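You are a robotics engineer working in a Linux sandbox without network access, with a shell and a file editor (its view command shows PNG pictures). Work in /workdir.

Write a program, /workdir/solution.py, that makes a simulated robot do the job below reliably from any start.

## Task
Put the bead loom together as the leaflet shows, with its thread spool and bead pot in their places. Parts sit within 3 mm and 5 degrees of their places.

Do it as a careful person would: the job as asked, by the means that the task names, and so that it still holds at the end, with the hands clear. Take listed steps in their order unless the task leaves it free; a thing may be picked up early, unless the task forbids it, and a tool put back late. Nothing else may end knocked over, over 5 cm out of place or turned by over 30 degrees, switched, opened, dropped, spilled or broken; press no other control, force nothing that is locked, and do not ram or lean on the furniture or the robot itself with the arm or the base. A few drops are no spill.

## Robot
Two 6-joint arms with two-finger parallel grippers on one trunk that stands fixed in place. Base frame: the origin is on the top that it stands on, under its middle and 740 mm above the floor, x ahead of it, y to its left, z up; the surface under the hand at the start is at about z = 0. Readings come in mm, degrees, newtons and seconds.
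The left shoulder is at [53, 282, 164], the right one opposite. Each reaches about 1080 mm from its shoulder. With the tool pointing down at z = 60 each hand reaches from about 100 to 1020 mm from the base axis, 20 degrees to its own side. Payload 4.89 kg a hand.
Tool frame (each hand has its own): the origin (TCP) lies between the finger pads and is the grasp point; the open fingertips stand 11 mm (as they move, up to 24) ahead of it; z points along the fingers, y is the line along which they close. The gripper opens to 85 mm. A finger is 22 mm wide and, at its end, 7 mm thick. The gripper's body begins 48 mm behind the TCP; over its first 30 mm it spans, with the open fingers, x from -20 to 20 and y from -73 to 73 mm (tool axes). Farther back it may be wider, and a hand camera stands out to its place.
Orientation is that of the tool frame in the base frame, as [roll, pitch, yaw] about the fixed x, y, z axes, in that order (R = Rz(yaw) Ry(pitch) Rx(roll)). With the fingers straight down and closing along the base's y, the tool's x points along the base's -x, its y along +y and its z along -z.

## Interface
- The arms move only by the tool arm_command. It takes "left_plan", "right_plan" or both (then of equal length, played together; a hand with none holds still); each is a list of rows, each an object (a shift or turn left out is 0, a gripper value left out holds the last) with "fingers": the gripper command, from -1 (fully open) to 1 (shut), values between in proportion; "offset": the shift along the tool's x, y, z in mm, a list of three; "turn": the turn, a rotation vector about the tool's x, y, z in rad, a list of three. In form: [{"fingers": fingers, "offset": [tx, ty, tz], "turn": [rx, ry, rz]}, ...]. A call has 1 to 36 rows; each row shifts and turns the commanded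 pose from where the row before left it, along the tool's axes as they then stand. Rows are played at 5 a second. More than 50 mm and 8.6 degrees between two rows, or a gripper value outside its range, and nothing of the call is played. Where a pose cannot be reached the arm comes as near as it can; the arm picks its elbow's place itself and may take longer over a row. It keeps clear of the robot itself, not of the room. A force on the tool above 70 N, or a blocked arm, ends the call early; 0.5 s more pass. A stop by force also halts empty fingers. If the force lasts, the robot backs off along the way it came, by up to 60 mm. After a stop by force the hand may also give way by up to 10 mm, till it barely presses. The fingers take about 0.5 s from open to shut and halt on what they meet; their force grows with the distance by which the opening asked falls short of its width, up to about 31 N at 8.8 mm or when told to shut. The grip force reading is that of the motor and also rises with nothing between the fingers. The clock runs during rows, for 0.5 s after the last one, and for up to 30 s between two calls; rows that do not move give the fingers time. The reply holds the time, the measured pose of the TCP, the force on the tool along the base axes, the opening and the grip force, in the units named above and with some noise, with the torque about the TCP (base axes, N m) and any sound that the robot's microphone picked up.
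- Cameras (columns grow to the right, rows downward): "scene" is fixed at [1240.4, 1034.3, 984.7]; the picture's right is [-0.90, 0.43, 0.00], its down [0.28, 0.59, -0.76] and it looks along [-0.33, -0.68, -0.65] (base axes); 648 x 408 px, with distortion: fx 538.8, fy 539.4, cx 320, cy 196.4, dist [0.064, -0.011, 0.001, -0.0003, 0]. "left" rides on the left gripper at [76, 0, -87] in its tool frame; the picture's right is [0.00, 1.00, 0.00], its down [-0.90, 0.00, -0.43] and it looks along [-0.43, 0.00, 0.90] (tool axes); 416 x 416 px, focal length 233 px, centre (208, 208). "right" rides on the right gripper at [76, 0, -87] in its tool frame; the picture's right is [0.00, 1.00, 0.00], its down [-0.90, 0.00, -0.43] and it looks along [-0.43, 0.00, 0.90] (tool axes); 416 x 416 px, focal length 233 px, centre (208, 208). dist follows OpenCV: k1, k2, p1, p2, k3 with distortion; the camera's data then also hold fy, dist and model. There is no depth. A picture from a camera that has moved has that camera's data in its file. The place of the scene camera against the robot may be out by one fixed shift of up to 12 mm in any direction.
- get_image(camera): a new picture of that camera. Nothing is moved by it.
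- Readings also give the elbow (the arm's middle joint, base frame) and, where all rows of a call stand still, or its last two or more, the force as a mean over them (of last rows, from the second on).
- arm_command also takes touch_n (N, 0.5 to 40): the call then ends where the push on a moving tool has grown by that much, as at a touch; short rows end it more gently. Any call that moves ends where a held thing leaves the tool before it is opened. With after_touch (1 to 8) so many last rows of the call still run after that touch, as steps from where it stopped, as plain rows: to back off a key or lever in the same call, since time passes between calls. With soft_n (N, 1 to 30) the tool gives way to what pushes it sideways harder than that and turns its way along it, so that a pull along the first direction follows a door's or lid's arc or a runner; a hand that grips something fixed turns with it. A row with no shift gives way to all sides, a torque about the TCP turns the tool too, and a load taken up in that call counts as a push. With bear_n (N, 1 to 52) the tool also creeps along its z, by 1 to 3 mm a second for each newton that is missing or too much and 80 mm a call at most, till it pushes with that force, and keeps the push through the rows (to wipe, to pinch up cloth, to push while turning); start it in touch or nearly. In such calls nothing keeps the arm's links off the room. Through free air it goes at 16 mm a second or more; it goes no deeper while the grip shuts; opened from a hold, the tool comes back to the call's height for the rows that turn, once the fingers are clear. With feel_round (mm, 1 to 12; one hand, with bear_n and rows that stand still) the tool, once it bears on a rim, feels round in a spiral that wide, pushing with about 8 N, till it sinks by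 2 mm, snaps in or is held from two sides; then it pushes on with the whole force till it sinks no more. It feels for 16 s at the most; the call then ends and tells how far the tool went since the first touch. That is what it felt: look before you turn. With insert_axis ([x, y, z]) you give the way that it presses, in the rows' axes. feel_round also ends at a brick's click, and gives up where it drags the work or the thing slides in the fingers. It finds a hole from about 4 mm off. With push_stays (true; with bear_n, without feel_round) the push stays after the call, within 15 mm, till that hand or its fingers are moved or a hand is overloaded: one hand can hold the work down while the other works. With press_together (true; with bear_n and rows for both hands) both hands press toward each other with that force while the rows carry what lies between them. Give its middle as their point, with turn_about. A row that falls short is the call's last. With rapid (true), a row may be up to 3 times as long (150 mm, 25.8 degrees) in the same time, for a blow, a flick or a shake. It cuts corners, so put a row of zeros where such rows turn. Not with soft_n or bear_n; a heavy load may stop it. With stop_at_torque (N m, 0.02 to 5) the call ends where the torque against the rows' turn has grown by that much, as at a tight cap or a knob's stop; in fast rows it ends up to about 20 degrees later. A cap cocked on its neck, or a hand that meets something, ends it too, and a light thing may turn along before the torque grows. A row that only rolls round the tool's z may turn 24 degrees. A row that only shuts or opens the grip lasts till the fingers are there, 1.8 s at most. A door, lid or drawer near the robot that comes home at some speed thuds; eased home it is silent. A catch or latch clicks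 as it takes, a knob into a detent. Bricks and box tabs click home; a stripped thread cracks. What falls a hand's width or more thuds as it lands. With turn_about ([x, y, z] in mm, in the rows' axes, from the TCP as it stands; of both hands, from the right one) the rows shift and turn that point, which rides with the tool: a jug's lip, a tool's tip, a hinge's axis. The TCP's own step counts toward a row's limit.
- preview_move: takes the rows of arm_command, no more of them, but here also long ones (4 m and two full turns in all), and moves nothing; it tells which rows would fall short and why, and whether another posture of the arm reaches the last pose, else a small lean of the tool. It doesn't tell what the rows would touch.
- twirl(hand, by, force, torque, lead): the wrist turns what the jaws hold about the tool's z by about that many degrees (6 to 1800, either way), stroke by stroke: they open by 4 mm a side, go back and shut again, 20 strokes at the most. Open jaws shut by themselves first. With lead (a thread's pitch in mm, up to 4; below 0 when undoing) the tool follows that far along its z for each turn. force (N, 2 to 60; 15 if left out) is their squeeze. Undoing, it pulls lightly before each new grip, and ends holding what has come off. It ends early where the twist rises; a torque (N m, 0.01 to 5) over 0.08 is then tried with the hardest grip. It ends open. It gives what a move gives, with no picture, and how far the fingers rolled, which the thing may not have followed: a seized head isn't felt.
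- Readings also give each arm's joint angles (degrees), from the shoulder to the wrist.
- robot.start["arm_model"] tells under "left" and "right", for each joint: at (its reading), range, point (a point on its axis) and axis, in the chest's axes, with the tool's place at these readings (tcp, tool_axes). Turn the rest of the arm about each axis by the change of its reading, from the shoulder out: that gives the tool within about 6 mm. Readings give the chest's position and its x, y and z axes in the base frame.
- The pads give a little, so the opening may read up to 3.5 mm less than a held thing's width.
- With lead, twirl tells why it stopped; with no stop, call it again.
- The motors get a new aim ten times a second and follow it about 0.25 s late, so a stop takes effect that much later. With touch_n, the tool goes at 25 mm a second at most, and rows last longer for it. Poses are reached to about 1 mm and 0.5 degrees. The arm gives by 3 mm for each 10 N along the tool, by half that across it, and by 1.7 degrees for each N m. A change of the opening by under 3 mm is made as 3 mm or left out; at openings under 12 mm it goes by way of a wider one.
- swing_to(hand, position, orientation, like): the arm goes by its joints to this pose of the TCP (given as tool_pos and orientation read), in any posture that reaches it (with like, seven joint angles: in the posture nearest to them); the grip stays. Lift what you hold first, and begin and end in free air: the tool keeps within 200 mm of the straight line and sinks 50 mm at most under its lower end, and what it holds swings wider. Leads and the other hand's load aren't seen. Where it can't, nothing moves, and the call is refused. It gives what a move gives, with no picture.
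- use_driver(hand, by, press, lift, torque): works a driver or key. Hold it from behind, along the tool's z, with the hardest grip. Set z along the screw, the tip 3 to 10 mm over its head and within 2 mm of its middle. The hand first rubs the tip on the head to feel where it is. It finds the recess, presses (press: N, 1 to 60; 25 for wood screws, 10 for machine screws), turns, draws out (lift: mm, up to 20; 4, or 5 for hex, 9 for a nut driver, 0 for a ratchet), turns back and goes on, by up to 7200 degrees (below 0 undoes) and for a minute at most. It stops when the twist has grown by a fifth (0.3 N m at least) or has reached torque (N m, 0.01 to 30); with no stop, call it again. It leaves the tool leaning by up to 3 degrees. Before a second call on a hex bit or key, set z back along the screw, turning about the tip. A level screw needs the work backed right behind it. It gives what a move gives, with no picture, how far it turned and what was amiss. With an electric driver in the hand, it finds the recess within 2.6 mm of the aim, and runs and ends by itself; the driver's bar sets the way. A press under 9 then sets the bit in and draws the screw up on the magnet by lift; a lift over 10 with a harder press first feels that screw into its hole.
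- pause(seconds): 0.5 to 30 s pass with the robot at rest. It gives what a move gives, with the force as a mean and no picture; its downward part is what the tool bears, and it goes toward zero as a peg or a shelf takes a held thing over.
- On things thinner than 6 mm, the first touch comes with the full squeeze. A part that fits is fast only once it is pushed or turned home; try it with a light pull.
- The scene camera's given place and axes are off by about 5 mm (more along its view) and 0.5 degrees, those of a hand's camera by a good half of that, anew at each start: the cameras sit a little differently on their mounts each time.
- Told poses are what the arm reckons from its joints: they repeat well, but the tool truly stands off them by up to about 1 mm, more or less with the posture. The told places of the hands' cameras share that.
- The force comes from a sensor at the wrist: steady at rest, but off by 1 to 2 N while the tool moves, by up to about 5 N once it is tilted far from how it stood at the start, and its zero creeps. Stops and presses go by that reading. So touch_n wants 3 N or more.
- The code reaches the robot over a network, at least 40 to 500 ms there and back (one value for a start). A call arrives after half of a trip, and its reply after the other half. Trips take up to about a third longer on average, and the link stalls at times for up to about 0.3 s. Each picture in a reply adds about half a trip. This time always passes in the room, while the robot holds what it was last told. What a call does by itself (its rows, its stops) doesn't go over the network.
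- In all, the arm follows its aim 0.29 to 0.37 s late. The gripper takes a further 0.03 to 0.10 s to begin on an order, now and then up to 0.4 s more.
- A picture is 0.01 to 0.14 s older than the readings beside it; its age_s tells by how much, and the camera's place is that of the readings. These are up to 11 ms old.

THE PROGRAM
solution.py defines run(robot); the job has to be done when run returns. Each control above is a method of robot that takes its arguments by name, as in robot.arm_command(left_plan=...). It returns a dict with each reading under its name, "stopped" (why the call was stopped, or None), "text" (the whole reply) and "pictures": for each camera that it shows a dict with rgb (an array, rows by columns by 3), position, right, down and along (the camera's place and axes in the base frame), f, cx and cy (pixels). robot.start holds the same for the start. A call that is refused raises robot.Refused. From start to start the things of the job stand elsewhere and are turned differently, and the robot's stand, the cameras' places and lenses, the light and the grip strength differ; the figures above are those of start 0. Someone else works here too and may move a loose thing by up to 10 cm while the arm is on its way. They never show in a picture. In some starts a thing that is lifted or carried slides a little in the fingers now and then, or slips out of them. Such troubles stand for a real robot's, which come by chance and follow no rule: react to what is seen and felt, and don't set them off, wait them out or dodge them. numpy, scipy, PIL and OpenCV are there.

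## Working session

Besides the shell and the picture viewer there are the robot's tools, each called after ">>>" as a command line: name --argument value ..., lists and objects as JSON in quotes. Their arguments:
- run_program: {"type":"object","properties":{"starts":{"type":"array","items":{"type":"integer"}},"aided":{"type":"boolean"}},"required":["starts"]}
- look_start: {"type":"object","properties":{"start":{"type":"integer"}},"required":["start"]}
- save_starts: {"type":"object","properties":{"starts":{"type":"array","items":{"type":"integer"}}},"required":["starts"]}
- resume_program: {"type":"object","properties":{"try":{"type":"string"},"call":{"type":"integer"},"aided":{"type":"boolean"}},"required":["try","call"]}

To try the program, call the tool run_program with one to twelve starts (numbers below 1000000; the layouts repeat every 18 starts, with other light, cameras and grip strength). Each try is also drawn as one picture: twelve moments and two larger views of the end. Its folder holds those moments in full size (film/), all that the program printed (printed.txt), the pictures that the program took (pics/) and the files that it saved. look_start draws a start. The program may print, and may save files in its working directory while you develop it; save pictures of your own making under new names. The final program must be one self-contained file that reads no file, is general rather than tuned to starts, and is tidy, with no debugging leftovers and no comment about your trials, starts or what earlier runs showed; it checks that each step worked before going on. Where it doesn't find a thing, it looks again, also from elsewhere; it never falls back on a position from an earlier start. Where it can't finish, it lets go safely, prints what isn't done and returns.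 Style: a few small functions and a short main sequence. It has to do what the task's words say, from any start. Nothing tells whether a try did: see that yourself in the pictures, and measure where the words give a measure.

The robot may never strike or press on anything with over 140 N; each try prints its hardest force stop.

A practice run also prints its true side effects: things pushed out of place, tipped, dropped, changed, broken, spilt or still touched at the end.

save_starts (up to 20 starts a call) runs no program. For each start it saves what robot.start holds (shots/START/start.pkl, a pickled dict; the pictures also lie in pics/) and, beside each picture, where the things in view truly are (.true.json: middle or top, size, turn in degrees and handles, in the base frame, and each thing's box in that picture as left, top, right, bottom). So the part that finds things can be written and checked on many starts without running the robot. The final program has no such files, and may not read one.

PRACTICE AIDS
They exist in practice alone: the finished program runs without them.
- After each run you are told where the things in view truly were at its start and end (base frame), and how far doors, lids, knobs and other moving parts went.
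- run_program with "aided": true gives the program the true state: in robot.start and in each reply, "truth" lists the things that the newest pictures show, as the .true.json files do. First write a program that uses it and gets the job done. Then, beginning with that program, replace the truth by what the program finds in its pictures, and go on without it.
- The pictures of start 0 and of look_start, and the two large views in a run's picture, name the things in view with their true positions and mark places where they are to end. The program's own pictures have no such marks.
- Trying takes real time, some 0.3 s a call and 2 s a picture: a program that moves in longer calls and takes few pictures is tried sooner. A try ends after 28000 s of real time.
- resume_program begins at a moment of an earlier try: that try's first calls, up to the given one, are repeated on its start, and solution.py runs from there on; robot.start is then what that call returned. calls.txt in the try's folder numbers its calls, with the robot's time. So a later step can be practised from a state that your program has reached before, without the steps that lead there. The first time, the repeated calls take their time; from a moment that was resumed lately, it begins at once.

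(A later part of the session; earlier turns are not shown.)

View /workdir/v/m0.png

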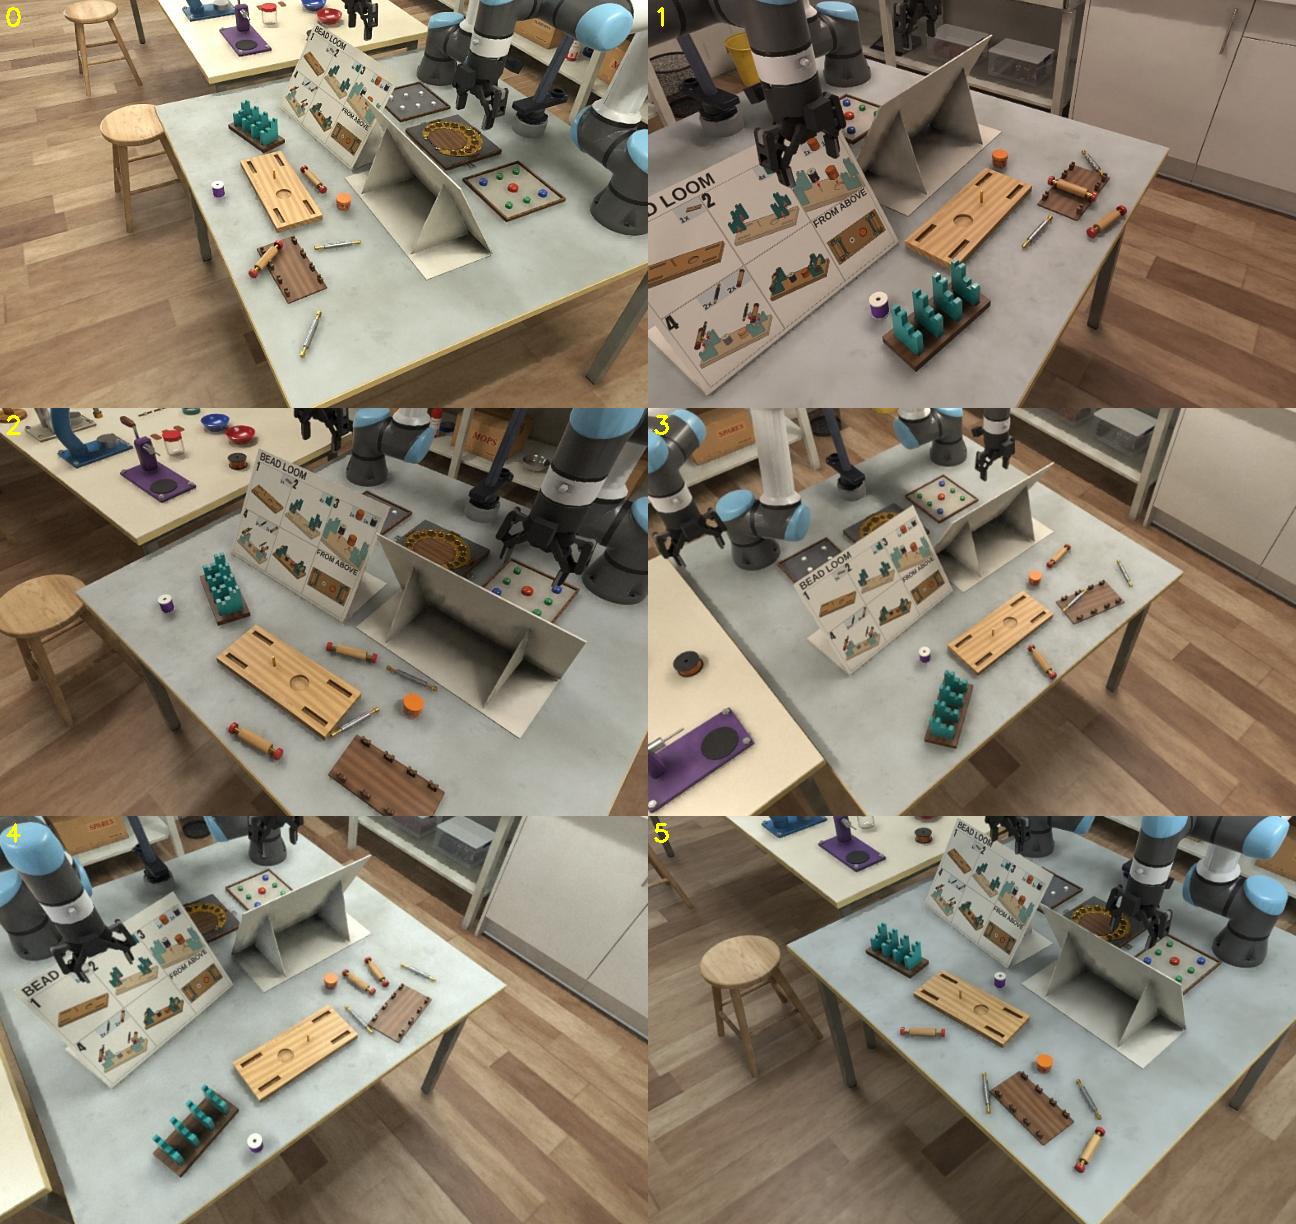

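View /workdir/v/m1.png

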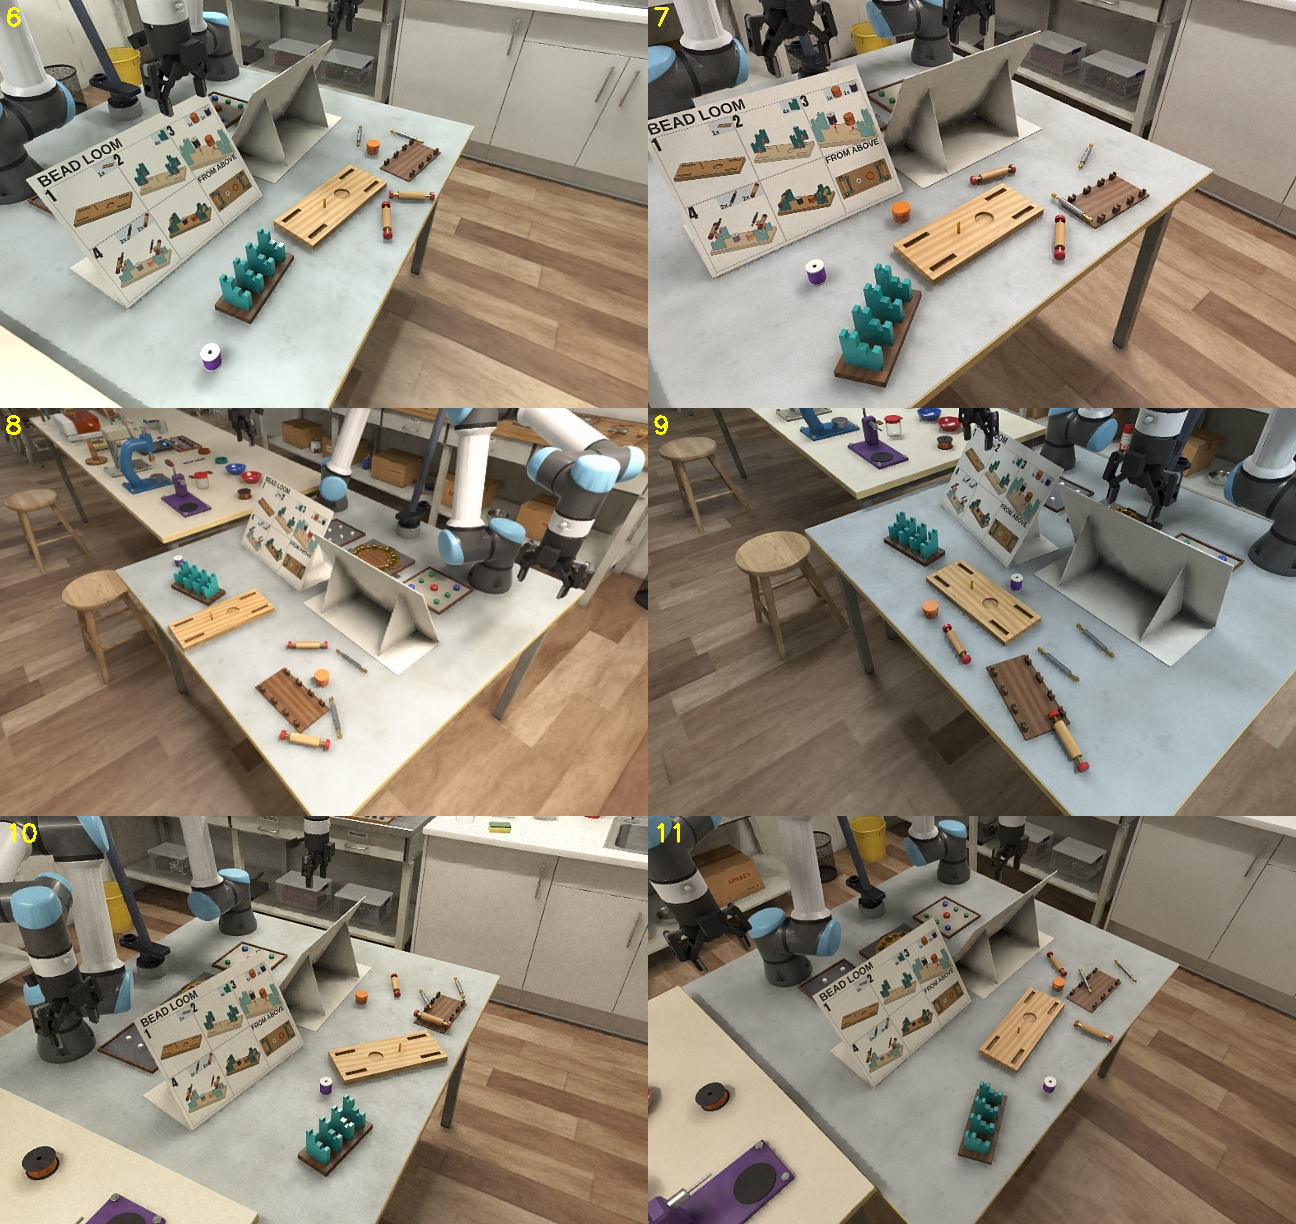

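View /workdir/v/m2.png

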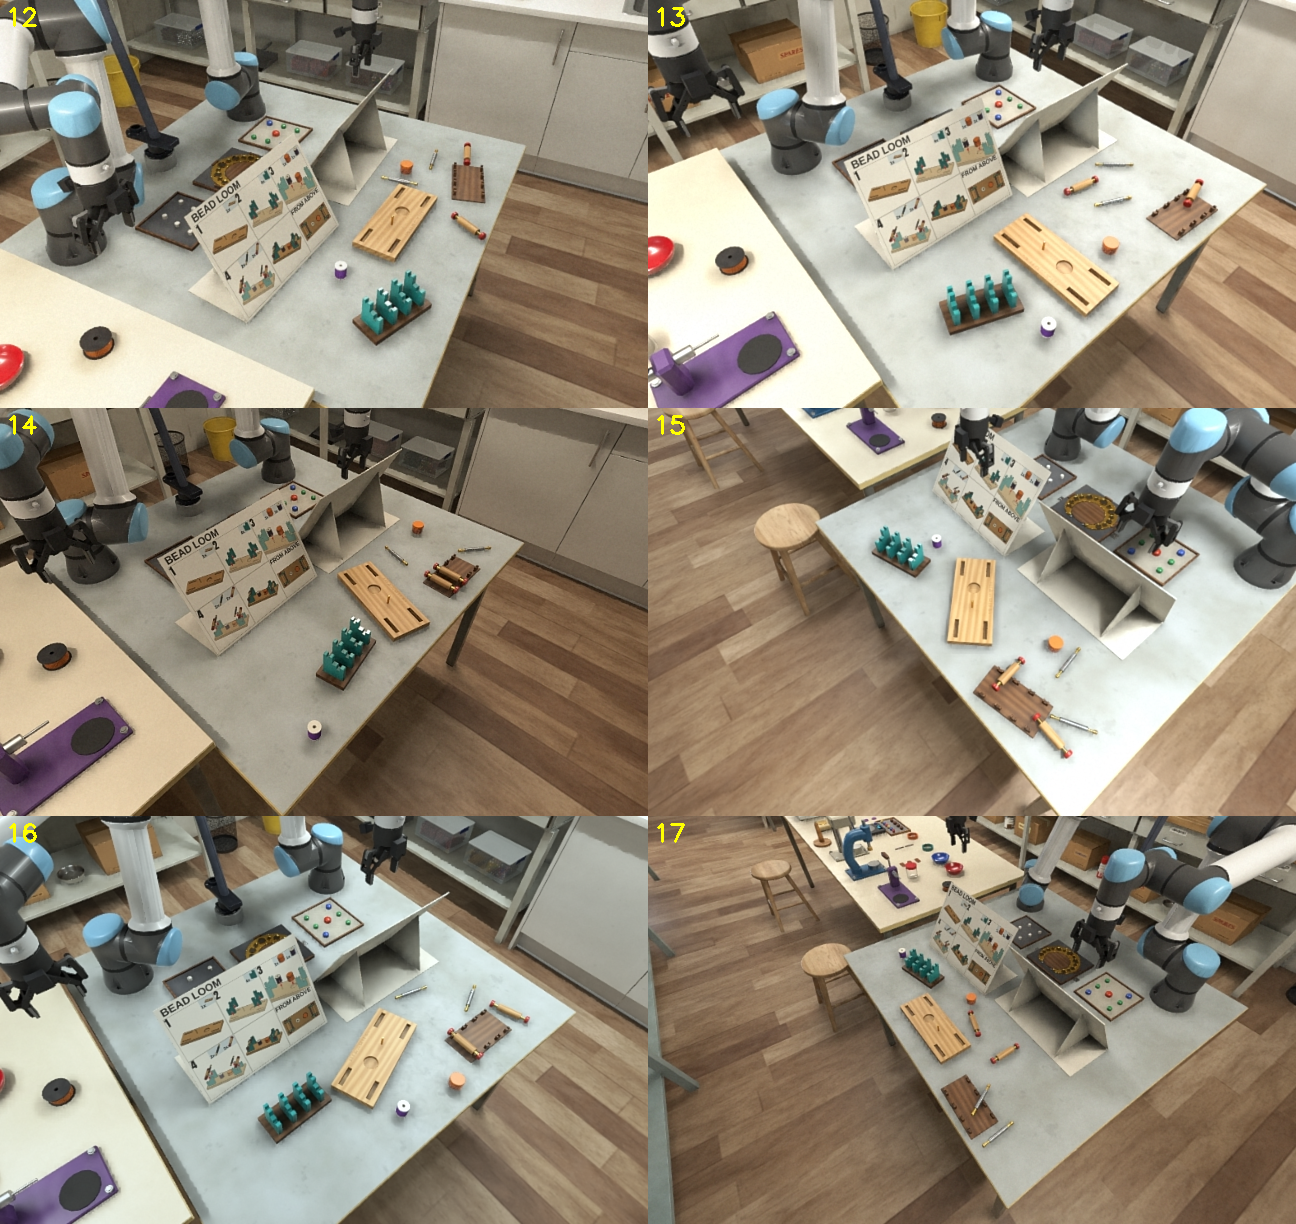

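```bash
cd /workdir; python3 - <<'E'
import pickle, numpy as np, cv2
d=pickle.load(open('shots/7/start.pkl','rb'))
im=d['pictures']['scene']['rgb'][:,:,::-1]
cv2.imwrite('v/a.png',cv2.resize(im[50:290,0:280],None,fx=4.5,fy=4.5,interpolation=cv2.INTER_CUBIC))
d=pickle.load(open('shots/1/start.pkl','rb'))
im=d['pictures']['scene']['rgb'][:,:,::-1]
cv2.imwrite('v/b.png',cv2.resize(im[120:400,0:360],None,fx=4,fy=4,interpolation=cv2.INTER_CUBIC))
E
```

```text
(no output)
```

View /workdir/v/a.png

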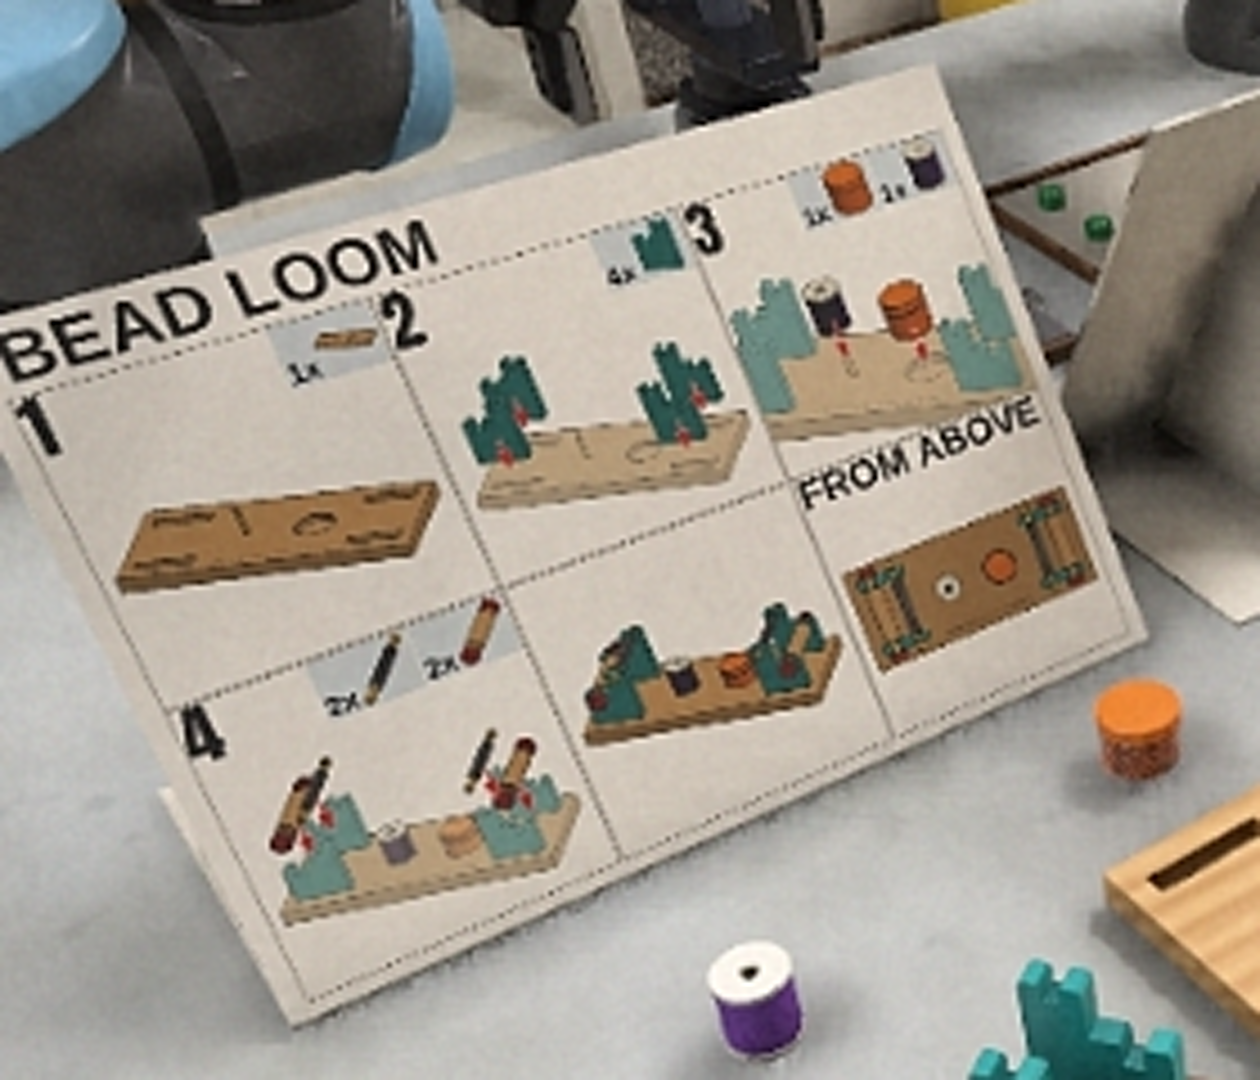

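View /workdir/v/b.png

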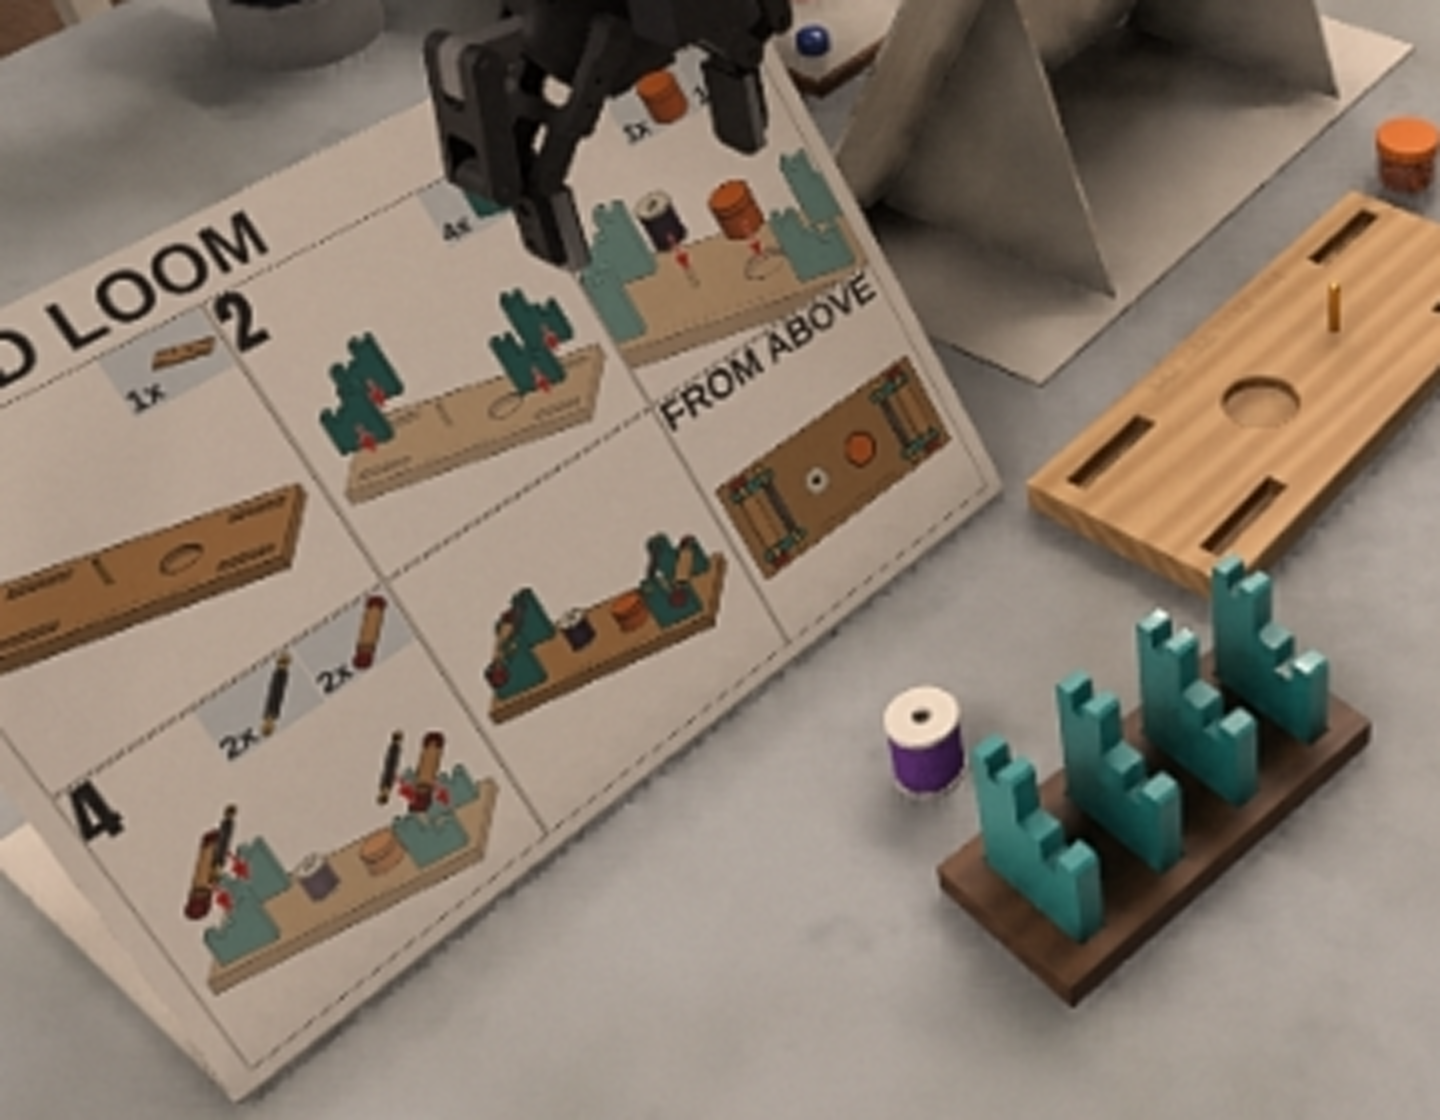

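```bash
cd /workdir; mkdir -p dev; cat > dev/k0.py <<'E'
import numpy as np, pickle
from scipy.spatial.transform import Rotation as Rot
def pose(p,R):
    T=np.eye(4);T[:3,:3]=R;T[:3,3]=p;return T
def toolT(r,h): return pose(r[h+'_tool_pos'],Rot.from_euler('xyz',r[h+'_orientation'],degrees=True).as_matrix())
def ik(h,T):
    s=1 if h=='right' else -1
    M=np.array([1,s,1.])
    p=T[:3,3]*M-[60,-420,164]; z=T[:3,2]*M; x=T[:3,0]*M
    c=p-242*z
    q1=np.arctan2(c[1],c[0])-np.arcsin(134/np.hypot(c[0],c[1]))
    u=np.array([np.cos(q1),np.sin(q1),0]);v=np.array([-u[1],u[0],0])
    w=np.cross(z,v);w/=np.linalg.norm(w)
    b=c-100*w; r,hh=b@u,b[2]; D=np.hypot(r,hh)
    if D>817: return None
    q4=np.arccos((D*D-425**2-392**2)/(2*425*392))
    q2=np.arctan2(r,hh)-np.arctan2(392*np.sin(q4),425+392*np.cos(q4))
    phi=np.arctan2(w@u,w[2])
    q5=q2+q4-phi+np.pi/2
    q6=np.arccos(z@v)
    q7=np.arctan2(np.cross(-w,x)@z,-w@x)
    e=425*(np.sin(q2)*u+[0,0,np.cos(q2)])
    pts=np.array([138*v,e+138*v,e+7*v,b-127*v,b,c,p])
    return np.degrees([q1,q2,0,q4,q5,q6,q7]),(pts+[60,-420,164])*M
def down(yaw=0,tilt=0,az=0):
    R0=np.diag([-1.,1,-1])
    a=np.radians(az)
    return Rot.from_rotvec(np.radians(tilt)*np.array([np.sin(a),-np.cos(a),0])).as_matrix()@Rot.from_euler('z',yaw,degrees=True).as_matrix()@R0
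def look(target,dist,R):
    al=np.array([-0.431,0,0.902])
    cam=np.array(target)-dist*(R@al)
    return pose(cam-R@np.array([76,0,-87.]),R)
class Arm:
    def __init__(s,robot,h):
        s.r=robot;s.h=h;s.T=toolT(robot.start,h);s.last=robot.start
    def rows(s,T,step=45,ang=8):
        rv=Rot.from_matrix(s.T[:3,:3].T@T[:3,:3]).as_rotvec()
        d=T[:3,3]-s.T[:3,3]
        n=int(max(1,np.ceil(np.linalg.norm(d)/step),np.ceil(np.degrees(np.linalg.norm(rv))/ang)))
        rows=[];R=s.T[:3,:3]
        for i in range(n):
            rows.append({'offset':(R.T@d/n).tolist(),'turn':(rv/n).tolist()})
            R=R@Rot.from_rotvec(rv/n).as_matrix()
        return rows
    def go(s,T,step=45,ang=8,**k):
        rows=s.rows(T,step,ang)
        for i in range(0,len(rows),34):
            s.last=s.r.arm_command(**{s.h+'_plan':rows[i:i+34]+([{},{}] if not k else [])},**k)
        s.T=T.copy()
        M=toolT(s.last,s.h)
        q=ik(s.h,M)
        print(s.h,'t',s.last['time'],'err',np.round(M[:3,3]-T[:3,3],1),np.round(np.degrees(Rot.from_matrix(M[:3,:3]@T[:3,:3].T).as_rotvec()),2),'stop',s.last['stopped'],'q',s.last[s.h+'_joint angles'],None if q is None else np.round(q[0],1),list(s.last['pictures']))
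        return s.last
E
cat > dev/x1.py <<'E'
def run(robot):
    tr={}
    for t in robot.start['truth']: tr.setdefault(t['name'],[]).append(t)
    shots=[]
    R=Arm(robot,'right');L=Arm(robot,'left')
    def snap(a,name):
        r=robot.get_image(camera=a.h)
        if not shots: print(r['text'], list(r), a.last['text'])
        shots.append(dict(name=name,hand=a.h,pic=r['pictures'][a.h],T=toolT(a.last,a.h),truth=r.get('truth')))
        pickle.dump(shots,open('shots.pkl','wb'))
    def up(a,z=330):
        T=a.T.copy();T[2,3]=z;a.go(T)
    up(R);up(L,346)
    R.go(pose([800,-300,330],down(0)));snap(R,'over')
    R.go(pose([800,-260,300],down(150)));snap(R,'back')
    R.go(pose([770,-290,280],down(165,-25,0)));snap(R,'leaf1')
    R.go(pose([690,-290,230],down(165,-35,0)));snap(R,'leaf2')
    R.go(pose([670,-160,200],down(165,-35,0)));snap(R,'leaf3')
    R.go(pose([800,-260,300],down(150)))
    R.go(pose([850,-300,250],down(90)));snap(R,'pl0')
    R.go(look([934,-385,50],190,down(108,35,108)));snap(R,'pl1')
    R.go(look([934,-385,50],170,down(108,20,108)));snap(R,'pl2')
    R.go(pose([850,-400,250],down(60)))
    R.go(look([920,-341,50],210,down(18,10,18)));snap(R,'pl3')
    R.go(pose([850,-200,250],down(0)))
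    R.go(look([875,-15,16],260,down(0,0,0)));snap(R,'b0')
    R.go(look([875,-115,16],160,down(0,0,0)));snap(R,'b1')
    R.go(look([875,-45,16],170,down(0,15,30)));snap(R,'b2')
    R.go(look([875,-60,16],200,down(90,10,40)));snap(R,'b3')
    R.go(pose([830,-200,250],down(0)))
    R.go(pose([700,-350,350],down(0)))
    L.go(pose([800,250,346],down(0)));snap(L,'lover')
    L.go(look([875,-15,16],260,down(0,0,0)));snap(L,'lb0')
    L.go(look([875,85,16],160,down(0,0,0)));snap(L,'lb1')
    L.go(look([875,20,16],190,down(-90,10,-40)));snap(L,'lb2')
    L.go(pose([850,200,200],down(0)))
    L.go(look([894,182,6],150,down(0,0,0)));snap(L,'bar')
    L.go(pose([850,300,200],down(-90)))
    L.go(look([794,337,11],160,down(-100,0,0)));snap(L,'roller')
    L.go(look([747,198,18],200,down(-120,0,0)));snap(L,'pot')
    L.go(pose([850,300,200],down(-90)))
    L.go(look([868,440,6],150,down(-70,0,0)));snap(L,'bar2')
    L.go(look([960,300,6],230,down(0,0,0)));snap(L,'rest')
E
cat dev/k0.py dev/x1.py > solution.py
python3 - <<'E'
import sys; sys.path.insert(0,'/workdir/dev')
from k0 import *
for s in (0,3,8):
    d=pickle.load(open(f'/workdir/shots/{s}/start.pkl','rb'))
    for h in('left','right'):
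        q,p=ik(h,toolT(d,h)); print(np.round(q,1),d[h+'_joint angles'],p[2].round(),d[h+'_elbow'])
for n,h,T in [('leaf1','right',pose([770,-290,280],down(165,-25,0))),('leaf2','right',pose([690,-290,230],down(165,-35,0))),('leaf3','right',pose([670,-160,200],down(165,-35,0))),
 ('pl1','right',look([934,-385,50],190,down(108,35,108))),('pl2','right',look([934,-385,50],170,down(108,20,108))),('pl3','right',look([920,-341,50],210,down(18,10,18))),
 ('b0','right',look([875,-15,16],260,down(0,0,0))),('b1','right',look([875,-115,16],160,down(0,0,0))),('b2','right',look([875,-45,16],170,down(0,15,30))),('b3','right',look([875,-60,16],200,down(90,10,40))),
 ('lb0','left',look([875,-15,16],260,down(0,0,0))),('lb1','left',look([875,85,16],160,down(0,0,0))),('lb2','left',look([875,20,16],190,down(-90,10,-40))),
 ('bar','left',look([894,182,6],150,down(0,0,0))),('roller','left',look([794,337,11],160,down(-100,0,0))),('pot','left',look([747,198,18],200,down(-120,0,0))),('bar2','left',look([868,440,6],150,down(-70,0,0))),('rest','left',look([960,300,6],230,down(0,0,0)))]:
    r=ik(h,T)
    if r is None: print(n,None);continue
    q,p=r
    f=(590-p[2][0])/(p[3][0]-p[2][0])
    print(n,T[:3,3].round(),q.round(),'elbow',p[2].round(),'w1',p[3].round(),'z at 590',(p[2]+f*(p[3]-p[2])).round())
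E
```

```text
[ 2.8 -6.7  0.  97.4 90.8 90.1  2.7] [2.8, -6.8, 0.0, 97.4, 90.8, 90.1, 2.7] [ 10. 415. 586.] [10.1, 415.1, 586.1]
[ 8.  -1.7  0.  92.4 90.6 90.   8.1] [8.0, -1.7, 0.0, 92.3, 90.5, 90.0, 8.1] [  46. -415.  589.] [46.2, -415.1, 588.9]
[  6.6  -1.7   0.  104.7 103.   90.    6.5] [6.6, -1.7, 0.0, 104.6, 103.0, 90.0, 6.6] [ 46. 415. 589.] [47.1, 414.0, 589.1]
[-51.5 -18.5   0.  101.8  83.3  90.1 -51.5] [-51.4, -18.5, 0.0, 101.8, 83.3, 90.1, -51.4] [ -18. -310.  567.] [-19.1, -310.0, 567.0]
[-58.7 -17.6   0.  116.9  99.2  90.1 -58.8] [-58.7, -17.6, 0.0, 116.9, 99.2, 90.1, -58.8] [ -1. 306. 569.] [-1.1, 306.0, 568.9]
[-42.9 -17.5   0.  105.9  88.3  90.1 -42.9] [-42.9, -17.5, 0.0, 105.9, 88.4, 90.1, -42.9] [ -29. -328.  569.] [-29.2, -328.0, 569.1]
leaf1 [ 770. -290.  280.] [  -0.   58.    0.   10.   43.   90. -165.] elbow [ 419. -415.  392.] w1 [ 781. -417.  542.] z at 590 [ 590. -416.  463.]
leaf2 [ 690. -290.  230.] [  -0.   44.    0.   44.   53.   90. -165.] elbow [ 355. -415.  470.] w1 [ 746. -417.  486.] z at 590 [ 590. -416.  480.]
leaf3 [ 670. -160.  200.] [   9.   46.    0.   44.   56.   85. -157.] elbow [ 362. -363.  458.] w1 [ 748. -299.  455.] z at 590 [ 590. -325.  456.]
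pl1 None
pl2 None
pl3 [ 889. -351.  148.] [ -6.  45.   0.  59. 113.  86. -23.] elbow [ 360. -443.  464.] w1 [ 739. -480.  371.] z at 590 [ 590. -466.  407.]
b0 [839. -15. 164.] [19. 63.  0. 20. 83. 90. 19.] elbow [ 416. -292.  357.] w1 [ 785. -167.  406.] z at 590 [ 590. -233.  380.]
b1 [ 882. -115.   73.] [12. 63.  0. 34. 97. 90. 12.] elbow [ 428. -338.  360.] w1 [ 810. -259.  315.] z at 590 [ 590. -304.  341.]
b2 [863. -54.  81.] [ 15.  53.   0.  55. 123.  86.  15.] elbow [ 389. -326.  417.] w1 [ 747. -232.  289.] z at 590 [ 590. -274.  345.]
b3 [863. -81. 107.] [ 13.  53.   0.  50. 112.  85. -77.] elbow [ 390. -338.  419.] w1 [ 762. -253.  330.] z at 590 [ 590. -292.  371.]
lb0 None
lb1 [882.  85.  73.] [13. 65.  0. 28. 94. 90. 13.] elbow [434. 323. 341.] w1 [814. 232. 315.] z at 590 [590. 286. 331.]
lb2 [864.  35.  98.] [ 16.  57.   0.  44. 110.  86. -74.] elbow [401. 316. 396.] w1 [771. 211. 321.] z at 590 [590. 263. 357.]
bar [905. 182.  54.] [ 7. 63.  0. 35. 98. 90.  7.] elbow [437. 367. 354.] w1 [821. 320. 296.] z at 590 [590. 348. 331.]
roller [793. 330.  68.] [  -3.   41.    0.   76.  117.   90. -103.] elbow [336. 430. 487.] w1 [685. 451. 310.] z at 590 [590. 445. 359.]
pot [752. 207. 111.] [   6.   36.    0.   77.  113.   90. -114.] elbow [309. 385. 507.] w1 [667. 344. 353.] z at 590 [590. 353. 386.]
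bar2 [872. 429.  54.] [-10.  51.   0.  58. 110.  90. -80.] elbow [388. 472. 429.] w1 [751. 537. 296.] z at 590 [590. 508. 355.]
rest [937. 300. 126.] [-1. 64.  0. 22. 87. 90. -1.] elbow [443. 419. 347.] w1 [835. 425. 368.] z at 590 [590. 421. 355.]
```

```bash
cd /workdir; python3 - <<'E'
import re
s=open('dev/x1.py').read()
s=s.replace("""    R.go(pose([850,-300,250],down(90)));snap(R,'pl0')
    R.go(look([934,-385,50],190,down(108,35,108)));snap(R,'pl1')
    R.go(look([934,-385,50],170,down(108,20,108)));snap(R,'pl2')
    R.go(pose([850,-400,250],down(60)))
""","""    R.go(pose([830,-280,250],down(40)));snap(R,'pl0')
    R.go(pose([830,-200,230],down(-72)))
    R.go(look([892,-254,50],190,down(-72,35,-50)));snap(R,'pl1')
    R.go(look([892,-254,50],170,down(-72,20,-50)));snap(R,'pl2')
    R.go(pose([840,-250,220],down(-20)))
""").replace("look([875,-15,16],260,down(0,0,0)));snap(L,'lb0')","look([875,-15,16],260,down(0,8,-30)));snap(L,'lb0')").replace("pose([770,-290,280],down(165,-25,0))","pose([750,-290,260],down(165,-25,0))")
open('dev/x1.py','w').write(s)
import sys; sys.path.insert(0,'/workdir/dev')
from k0 import *
for n,h,T in [('pl1','right',look([892,-254,50],190,down(-72,35,-50))),('pl2','right',look([892,-254,50],170,down(-72,20,-50))),('x','right',pose([830,-200,230],down(-72))),('x','right',pose([850,-200,250],down(0))),('x','left',pose([800,250,346],down(0))),('x','right',pose([800,-300,330],down(0))),('lb0','left',look([875,-15,16],260,down(0,8,-30)))]:
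    r=ik(h,T)
    if r is None: print(n,None);continue
    q,p=r
    f=(590-p[2][0])/(p[3][0]-p[2][0])
    print(n,T[:3,3].round(),q.round(),'elbow',p[2].round(),'w1',p[3].round(),'z at 590',(p[2]+f*(p[3]-p[2])).round())
E
cat dev/k0.py dev/x1.py > solution.py
```

```text
pl1 [ 860. -212.  116.] [ 14.  48.   0.  67. 132. 121.  81.] elbow [ 363. -338.  450.] w1 [ 708. -252.  285.] z at 590 [ 590. -281.  342.]
pl2 [ 878. -239.  113.] [  8.  49.   0.  59. 119. 107.  78.] elbow [ 377. -368.  443.] w1 [ 746. -315.  322.] z at 590 [ 590. -337.  373.]
x [ 830. -200.  230.] [ 6. 44.  0. 45. 89. 90. 78.] elbow [ 355. -380.  467.] w1 [ 745. -337.  472.] z at 590 [ 590. -354.  470.]
x [ 850. -200.  250.] [ 6. 49.  0. 34. 83. 90.  6.] elbow [ 377. -379.  444.] w1 [ 764. -337.  492.] z at 590 [ 590. -356.  470.]
x [800. 250. 346.] [ 3. 39.  0. 37. 76. 90.  3.] elbow [326. 400. 495.] w1 [706. 382. 588.] z at 590 [590. 387. 560.]
x [ 800. -300.  330.] [-1. 36.  0. 44. 80. 90. -1.] elbow [ 311. -418.  507.] w1 [ 698. -425.  572.] z at 590 [ 590. -423.  554.]
lb0 [821.  -5. 158.] [ 20.  53.   0.  43. 103.  89.  20.] elbow [376. 298. 421.] w1 [742. 165. 384.] z at 590 [590. 220. 399.]
```

>>> run_program --starts '[4]' --aided true

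```text
start 4: the program ran to its end; ended at 82 s after 55 calls; force stops 0; side effects: none; picture: runs/003_start4/film.png
truly, at the start (base frame, mm): loom base middle [875.0, -15.0, 26.0], turned -90.0 degrees; notched side plate middle [934.0, -385.0, 46.0], turned 18.0 degrees; notched side plate middle [920.0, -341.0, 46.0], turned 18.0 degrees; notched side plate middle [906.0, -297.0, 46.0], turned 18.0 degrees; notched side plate middle [892.0, -254.0, 46.0], turned 18.0 degrees; wooden roller middle [794.0, 337.0, 11.0], turned 78.0 degrees; steel warp bar middle [894.0, 182.0, 6.0], turned -90.0 degrees; wooden roller middle [793.0, 267.0, 11.0], turned -82.0 degrees; steel warp bar middle [868.0, 440.0, 6.0], turned -73.0 degrees; purple thread spool middle [1023.0, -231.0, 19.0], turned 141.0 degrees; orange bead pot middle [747.0, 198.0, 18.0], turned 24.0 degrees; leaflet middle [537.0, -260.0, 133.0], turned 106.0 degrees; leaflet middle [554.0, 235.0, 133.0], turned -90.0 degrees; blue gemstone middle [308.0, 217.0, 13.0], turned -90.0 degrees; slotted stand middle [913.0, -319.0, 8.0], turned 108.0 degrees; green gemstone middle [250.0, 216.0, 12.0], turned -90.0 degrees
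truly, at the end (base frame, mm): loom base middle [875.0, -15.0, 26.0], turned -90.0 degrees; notched side plate middle [934.0, -385.0, 46.0], turned 18.0 degrees; notched side plate middle [920.0, -341.0, 46.0], turned 18.0 degrees; notched side plate middle [906.0, -297.0, 46.0], turned 18.0 degrees; notched side plate middle [892.0, -254.0, 46.0], turned 18.0 degrees; wooden roller middle [794.0, 337.0, 11.0], turned 78.0 degrees; steel warp bar middle [894.0, 182.0, 6.0], turned -90.0 degrees; wooden roller middle [793.0, 267.0, 11.0], turned -82.0 degrees; steel warp bar middle [868.0, 440.0, 6.0], turned -73.0 degrees; purple thread spool middle [1023.0, -231.0, 19.0], turned 141.0 degrees; orange bead pot middle [747.0, 198.0, 18.0], turned 24.0 degrees; roller rest middle [944.0, 293.0, 12.0], turned 106.0 degrees; leaflet middle [537.0, -260.0, 133.0], turned 106.0 degrees; leaflet middle [554.0, 235.0, 133.0], turned -90.0 degrees; slotted stand middle [913.0, -319.0, 8.0], turned 108.0 degrees
0.3 -0.1] stop None q [11.5, 62.6, 0.0, 34.1, 96.9, 90.0, 11.6] [11.5 62.5  0.  34.2 97.  90.  11.6] []
right t 41.7 err [0.8 0.4 0.2] [-0.13 -0.05 -0.16] stop None q [14.8, 53.6, 0.0, 55.2, 123.4, 86.3, 15.4] [ 14.8  53.6   0.   55.2 123.3  86.3  15.4] []
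right t 45.3 err [ 1.4  0.5 -0.7] [ 0.19 -0.11 -0.04] stop None q [12.8, 53.3, 0.0, 49.9, 112.3, 85.3, -76.8] [ 12.8  53.3   0.   49.8 112.2  85.3 -76.8] []
right t 48.9 err [ 0.4  0.2 -0.7] [ 0.  -0.1  0.1] stop None q [6.3, 44.7, 0.0, 41.7, 86.4, 90.0, 6.2] [ 6.3 44.6  0.  41.8 86.5 90.   6.2] []
right t 51.0 err [-0.4  0.5 -1.1] [-0.  -0.2 -0.3] stop None q [-5.7, 18.8, 0.0, 67.6, 86.6, 90.0, -5.4] [-5.7 18.8  0.  67.6 86.6 90.  -5.4] []
left t 53.5 err [-0.2  0.7 -0.5] [-0.  -0.1 -0.1] stop None q [2.7, 38.7, 0.0, 37.7, 76.5, 90.0, 2.7] [ 2.7 38.6  0.  37.9 76.6 90.   2.6] []
left t 56.3 err [-0.4  0.2 -0.1] [0.12 0.12 0.07] stop None q [19.9, 52.7, 0.0, 42.7, 103.2, 88.6, 20.1] [ 20.   52.8   0.   42.7 103.2  88.7  20.1] []
left t 58.3 err [-0.5  0.9 -0. ] [0.1 0.1 0.1] stop None q [13.5, 65.4, 0.0, 28.3, 93.5, 90.1, 13.5] [13.5 65.3  0.  28.5 93.7 90.1 13.6] []
left t 61.9 err [ 0.7  0.8 -0. ] [0.01 0.09 0.02] stop None q [15.7, 57.0, 0.0, 43.9, 110.0, 85.9, -73.9] [ 15.7  57.1   0.   43.8 109.9  85.9 -73.9] []
left t 65.4 err [ 0.1  0.6 -0.3] [ 0.2 -0.2  0. ] stop None q [6.2, 48.1, 0.0, 42.9, 91.2, 90.3, 6.2] [ 6.2 48.1  0.  42.8 91.1 90.2  6.2] []
left t 67.3 err [ 0.2  0.3 -0.5] [ 0.2 -0.2 -0.1] stop None q [7.0, 63.4, 0.0, 35.3, 98.8, 90.3, 6.9] [ 7.  63.4  0.  35.3 98.8 90.2  6.9] []
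left t 70.9 err [ 0.2  0.5 -0.8] [ 0.  -0.2  0.2] stop None q [-1.1, 44.1, 0.0, 49.9, 94.2, 90.0, -90.9] [ -1.1  44.2   0.   50.   94.3  90.  -90.9] []
left t 72.8 err [ 0.2  0.2 -0.6] [-0.18  0.13 -0.1 ] stop None q [-3.6, 40.6, 0.0, 76.2, 116.7, 89.8, -103.6] [  -3.5   40.6    0.    76.2  116.6   89.8 -103.6] []
left t 74.8 err [-0.2  0.6 -0.5] [ 0.09 -0.05  0.1 ] stop None q [6.5, 36.1, 0.0, 77.1, 113.3, 90.1, -113.5] [   6.4   36.2    0.    77.   113.2   90.1 -113.5] []
left t 76.8 err [ 0.1  0.7 -0.4] [ 0.  -0.1  0.1] stop None q [-1.1, 44.2, 0.0, 49.8, 94.1, 90.0, -91.0] [ -1.1  44.2   0.   49.8  94.1  90.  -91. ] []
left t 78.9 err [-0.3  0.2 -0.4] [0.06 0.13 0.2 ] stop None q [-10.2, 51.4, 0.0, 58.4, 109.7, 90.1, -79.9] [-10.1  51.4   0.   58.4 109.7  90.1 -79.9] []
left t 81.9 err [-0.6  0.3 -0.8] [0.1 0.  0.1] stop None q [-0.9, 64.3, 0.0, 22.8, 87.1, 90.1, -0.8] [-0.9 64.2  0.  23.  87.2 90.1 -0.8] []
```

```bash
cd /workdir; ls runs/003_start4 runs/003_start4/*/ | head -80 | tr '\n' ' '; head -c 2500 runs/003_start4/printed.txt; head -5 runs/003_start4/calls.txt | cut -c1-300
```

```text
runs/003_start4: calls.txt film film.png pics printed.txt shots.pkl solution.py  runs/003_start4/film/: 00_0s.png 01_10s.png 02_21s.png 03_27s.png 04_34s.png 05_40s.png 06_51s.png 07_56s.png 08_62s.png 09_67s.png 10_79s.png 11_82s.png  runs/003_start4/pics/: 000_left.json 000_left.png 000_right.json 000_right.png 000_scene.json 000_scene.png 004_right.json 004_right.png 007_right.json 007_right.png 009_right.json 009_right.png 011_right.json 011_right.png 014_right.json 014_right.png 018_right.json 018_right.png 022_right.json 022_right.png 024_right.json 024_right.png 028_right.json 028_right.png 031_right.json 031_right.png 034_right.json 034_right.png 036_right.json 036_right.png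 039_right.json 039_right.png 044_left.json 044_left.png 047_left.json 047_left.png 049_left.json 049_left.png 052_left.json 052_left.png 056_left.json 056_left.png 060_left.json 060_left.png 062_left.json 062_left.png 066_left.json 066_left.png 068_left.json 068_left.png right t 1.5 err [0.  0.7 0. ] [0. 0. 0.] stop None q [-1.7, 5.9, 0.0, 86.3, 92.1, 89.9, -1.6] [-1.7  5.9  0.  86.2 92.  89.9 -1.6] []
left t 2.8 err [0.  0.  0.1] [0. 0. 0.] stop None q [11.2, 1.5, 0.0, 88.7, 90.2, 90.1, 11.1] [11.2  1.5  0.  88.7 90.2 90.  11.1] []
right t 4.9 err [-0.6  0.2 -0.3] [ 0.1  0.1 -0.1] stop None q [-1.1, 36.2, 0.0, 44.3, 80.4, 89.9, -1.0] [-1.1 36.2  0.  44.3 80.4 89.9 -1. ] []
taken ['stopped', 'text', 'taken', 'truth', 'pictures'] time: 4.9
left_tool_pos: [527.9, 191.4, 346.1]
left_orientation: [-180.0, 0.1, -180.0]
left_force: [-0.4, 0.1, 0.1]
left_mean force: [-0.24, 0.04, -0.02]
left_wrist_torque: [-0.02, -0.07, 0.0]
left_finger_gap: 85.3
left_gripper_force: 0.1
left_joint angles: [11.2, 1.5, 0.0, 88.7, 90.2, 90.0, 11.1]
left_elbow: [69.1, 411.0, 589.0]
right_tool_pos: [799.4, -299.8, 329.7]
right_orientation: [179.9, -0.1, 179.9]
right_force: [-0.3, 0.0, 0.1]
right_mean force: [0.14, 0.0, 0.34]
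right_wrist_torque: [0.0, -0.06, 0.0]
right_finger_gap: 85.3
right_gripper_force: 0.1
right_joint angles: [-1.1, 36.2, 0.0, 44.3, 80.4, 89.9, -1.0]
right_elbow: [311.2, -418.0, 506.8]
right joints allow a turn about the tool's z of: [170.0, -170.0]
chest position: [0.0, 0.1, 164.1]
chest axes: [[1.0, 0.0, 0.0], [0.0, 1.0, 0.0], [0.0, 0.0, 1.0]]
right t 9.9 err [-0.6  0.4 -0.5] [-0.17  0.1  -0.1 ] stop None q [2.1, 36.9, 0.0, 47.6, 84.4, 90.1, -147.8] [   2.1   36.9    0.    47.6   84.4   90.2 -147.8] []
right t 11.9 err [ 0.   0.5 -0.6] [-0.01  0.01  0.08] stop None q [-0.3, 48.0, 0.0, 31.3, 54.3, 90.1, -165.3] [  -0.2   48.     0.    31.3   54.3   90.1 -165.3] []
right t 13.5 err [-0.2  1.2  0. ] [-0.21 -0.29  0.08] stop None q [-0.1, 43.7, 0.0, 44.2, 53.1, 90.3, -165.1] [-1.000e-01  4.360e+01  0.000e+00  4.430e+01  5.320e+01  9.030e+01
 -1.651e+02] []
right t 15.2 err [-0.7  0.7  0. ] [ 0.15  0.01 -0.18] stop None q [9.4, 46.1, 0.0, 44.5, 56.0, 84.4, -157.2] [   9.4   46.1    0.    44.4   55.9   84.4 -157.2] []
right t 17.4 err [-0.8  0.3 -0.1] [ 0.04 -0.14  0.1 ] stop None q [2.0, 36.7, 0.0, 48.0, 84.7, 90.0, -148.1] [   2.    36.6    0.    48.    84.8   90.  -148.1] []
right t 21.4 err [-0.5 -0.2 -0.8] [ 0.12 -0.29 -0.  ] stop None q [0.4, 40.7, 0.0, 48.6, 89.6, 89.9, -39.6] [  0.4  40.7   0.   48.6  89.6  89.9 -39.6] []
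right t 25.3 err [ 0.   0.6 -0.4] [-0.03 -0.22 -0.2 ] stop None q [6.4, 44.3, 0.0, 45.3, 89.7, 90.1, 78.6] [ 6.4 44.3  0.  45.3 89.8 90.1 78.6] []
right t 27.4 err [ 0.5 -0.1  0.1] [-0.05 -0.1  -0.29] stop Non1 1.5 s arm_command
2 2.8 s arm_command
3 4.9 s arm_command
4 5.0 s get_image
5 9.9 s arm_command
```

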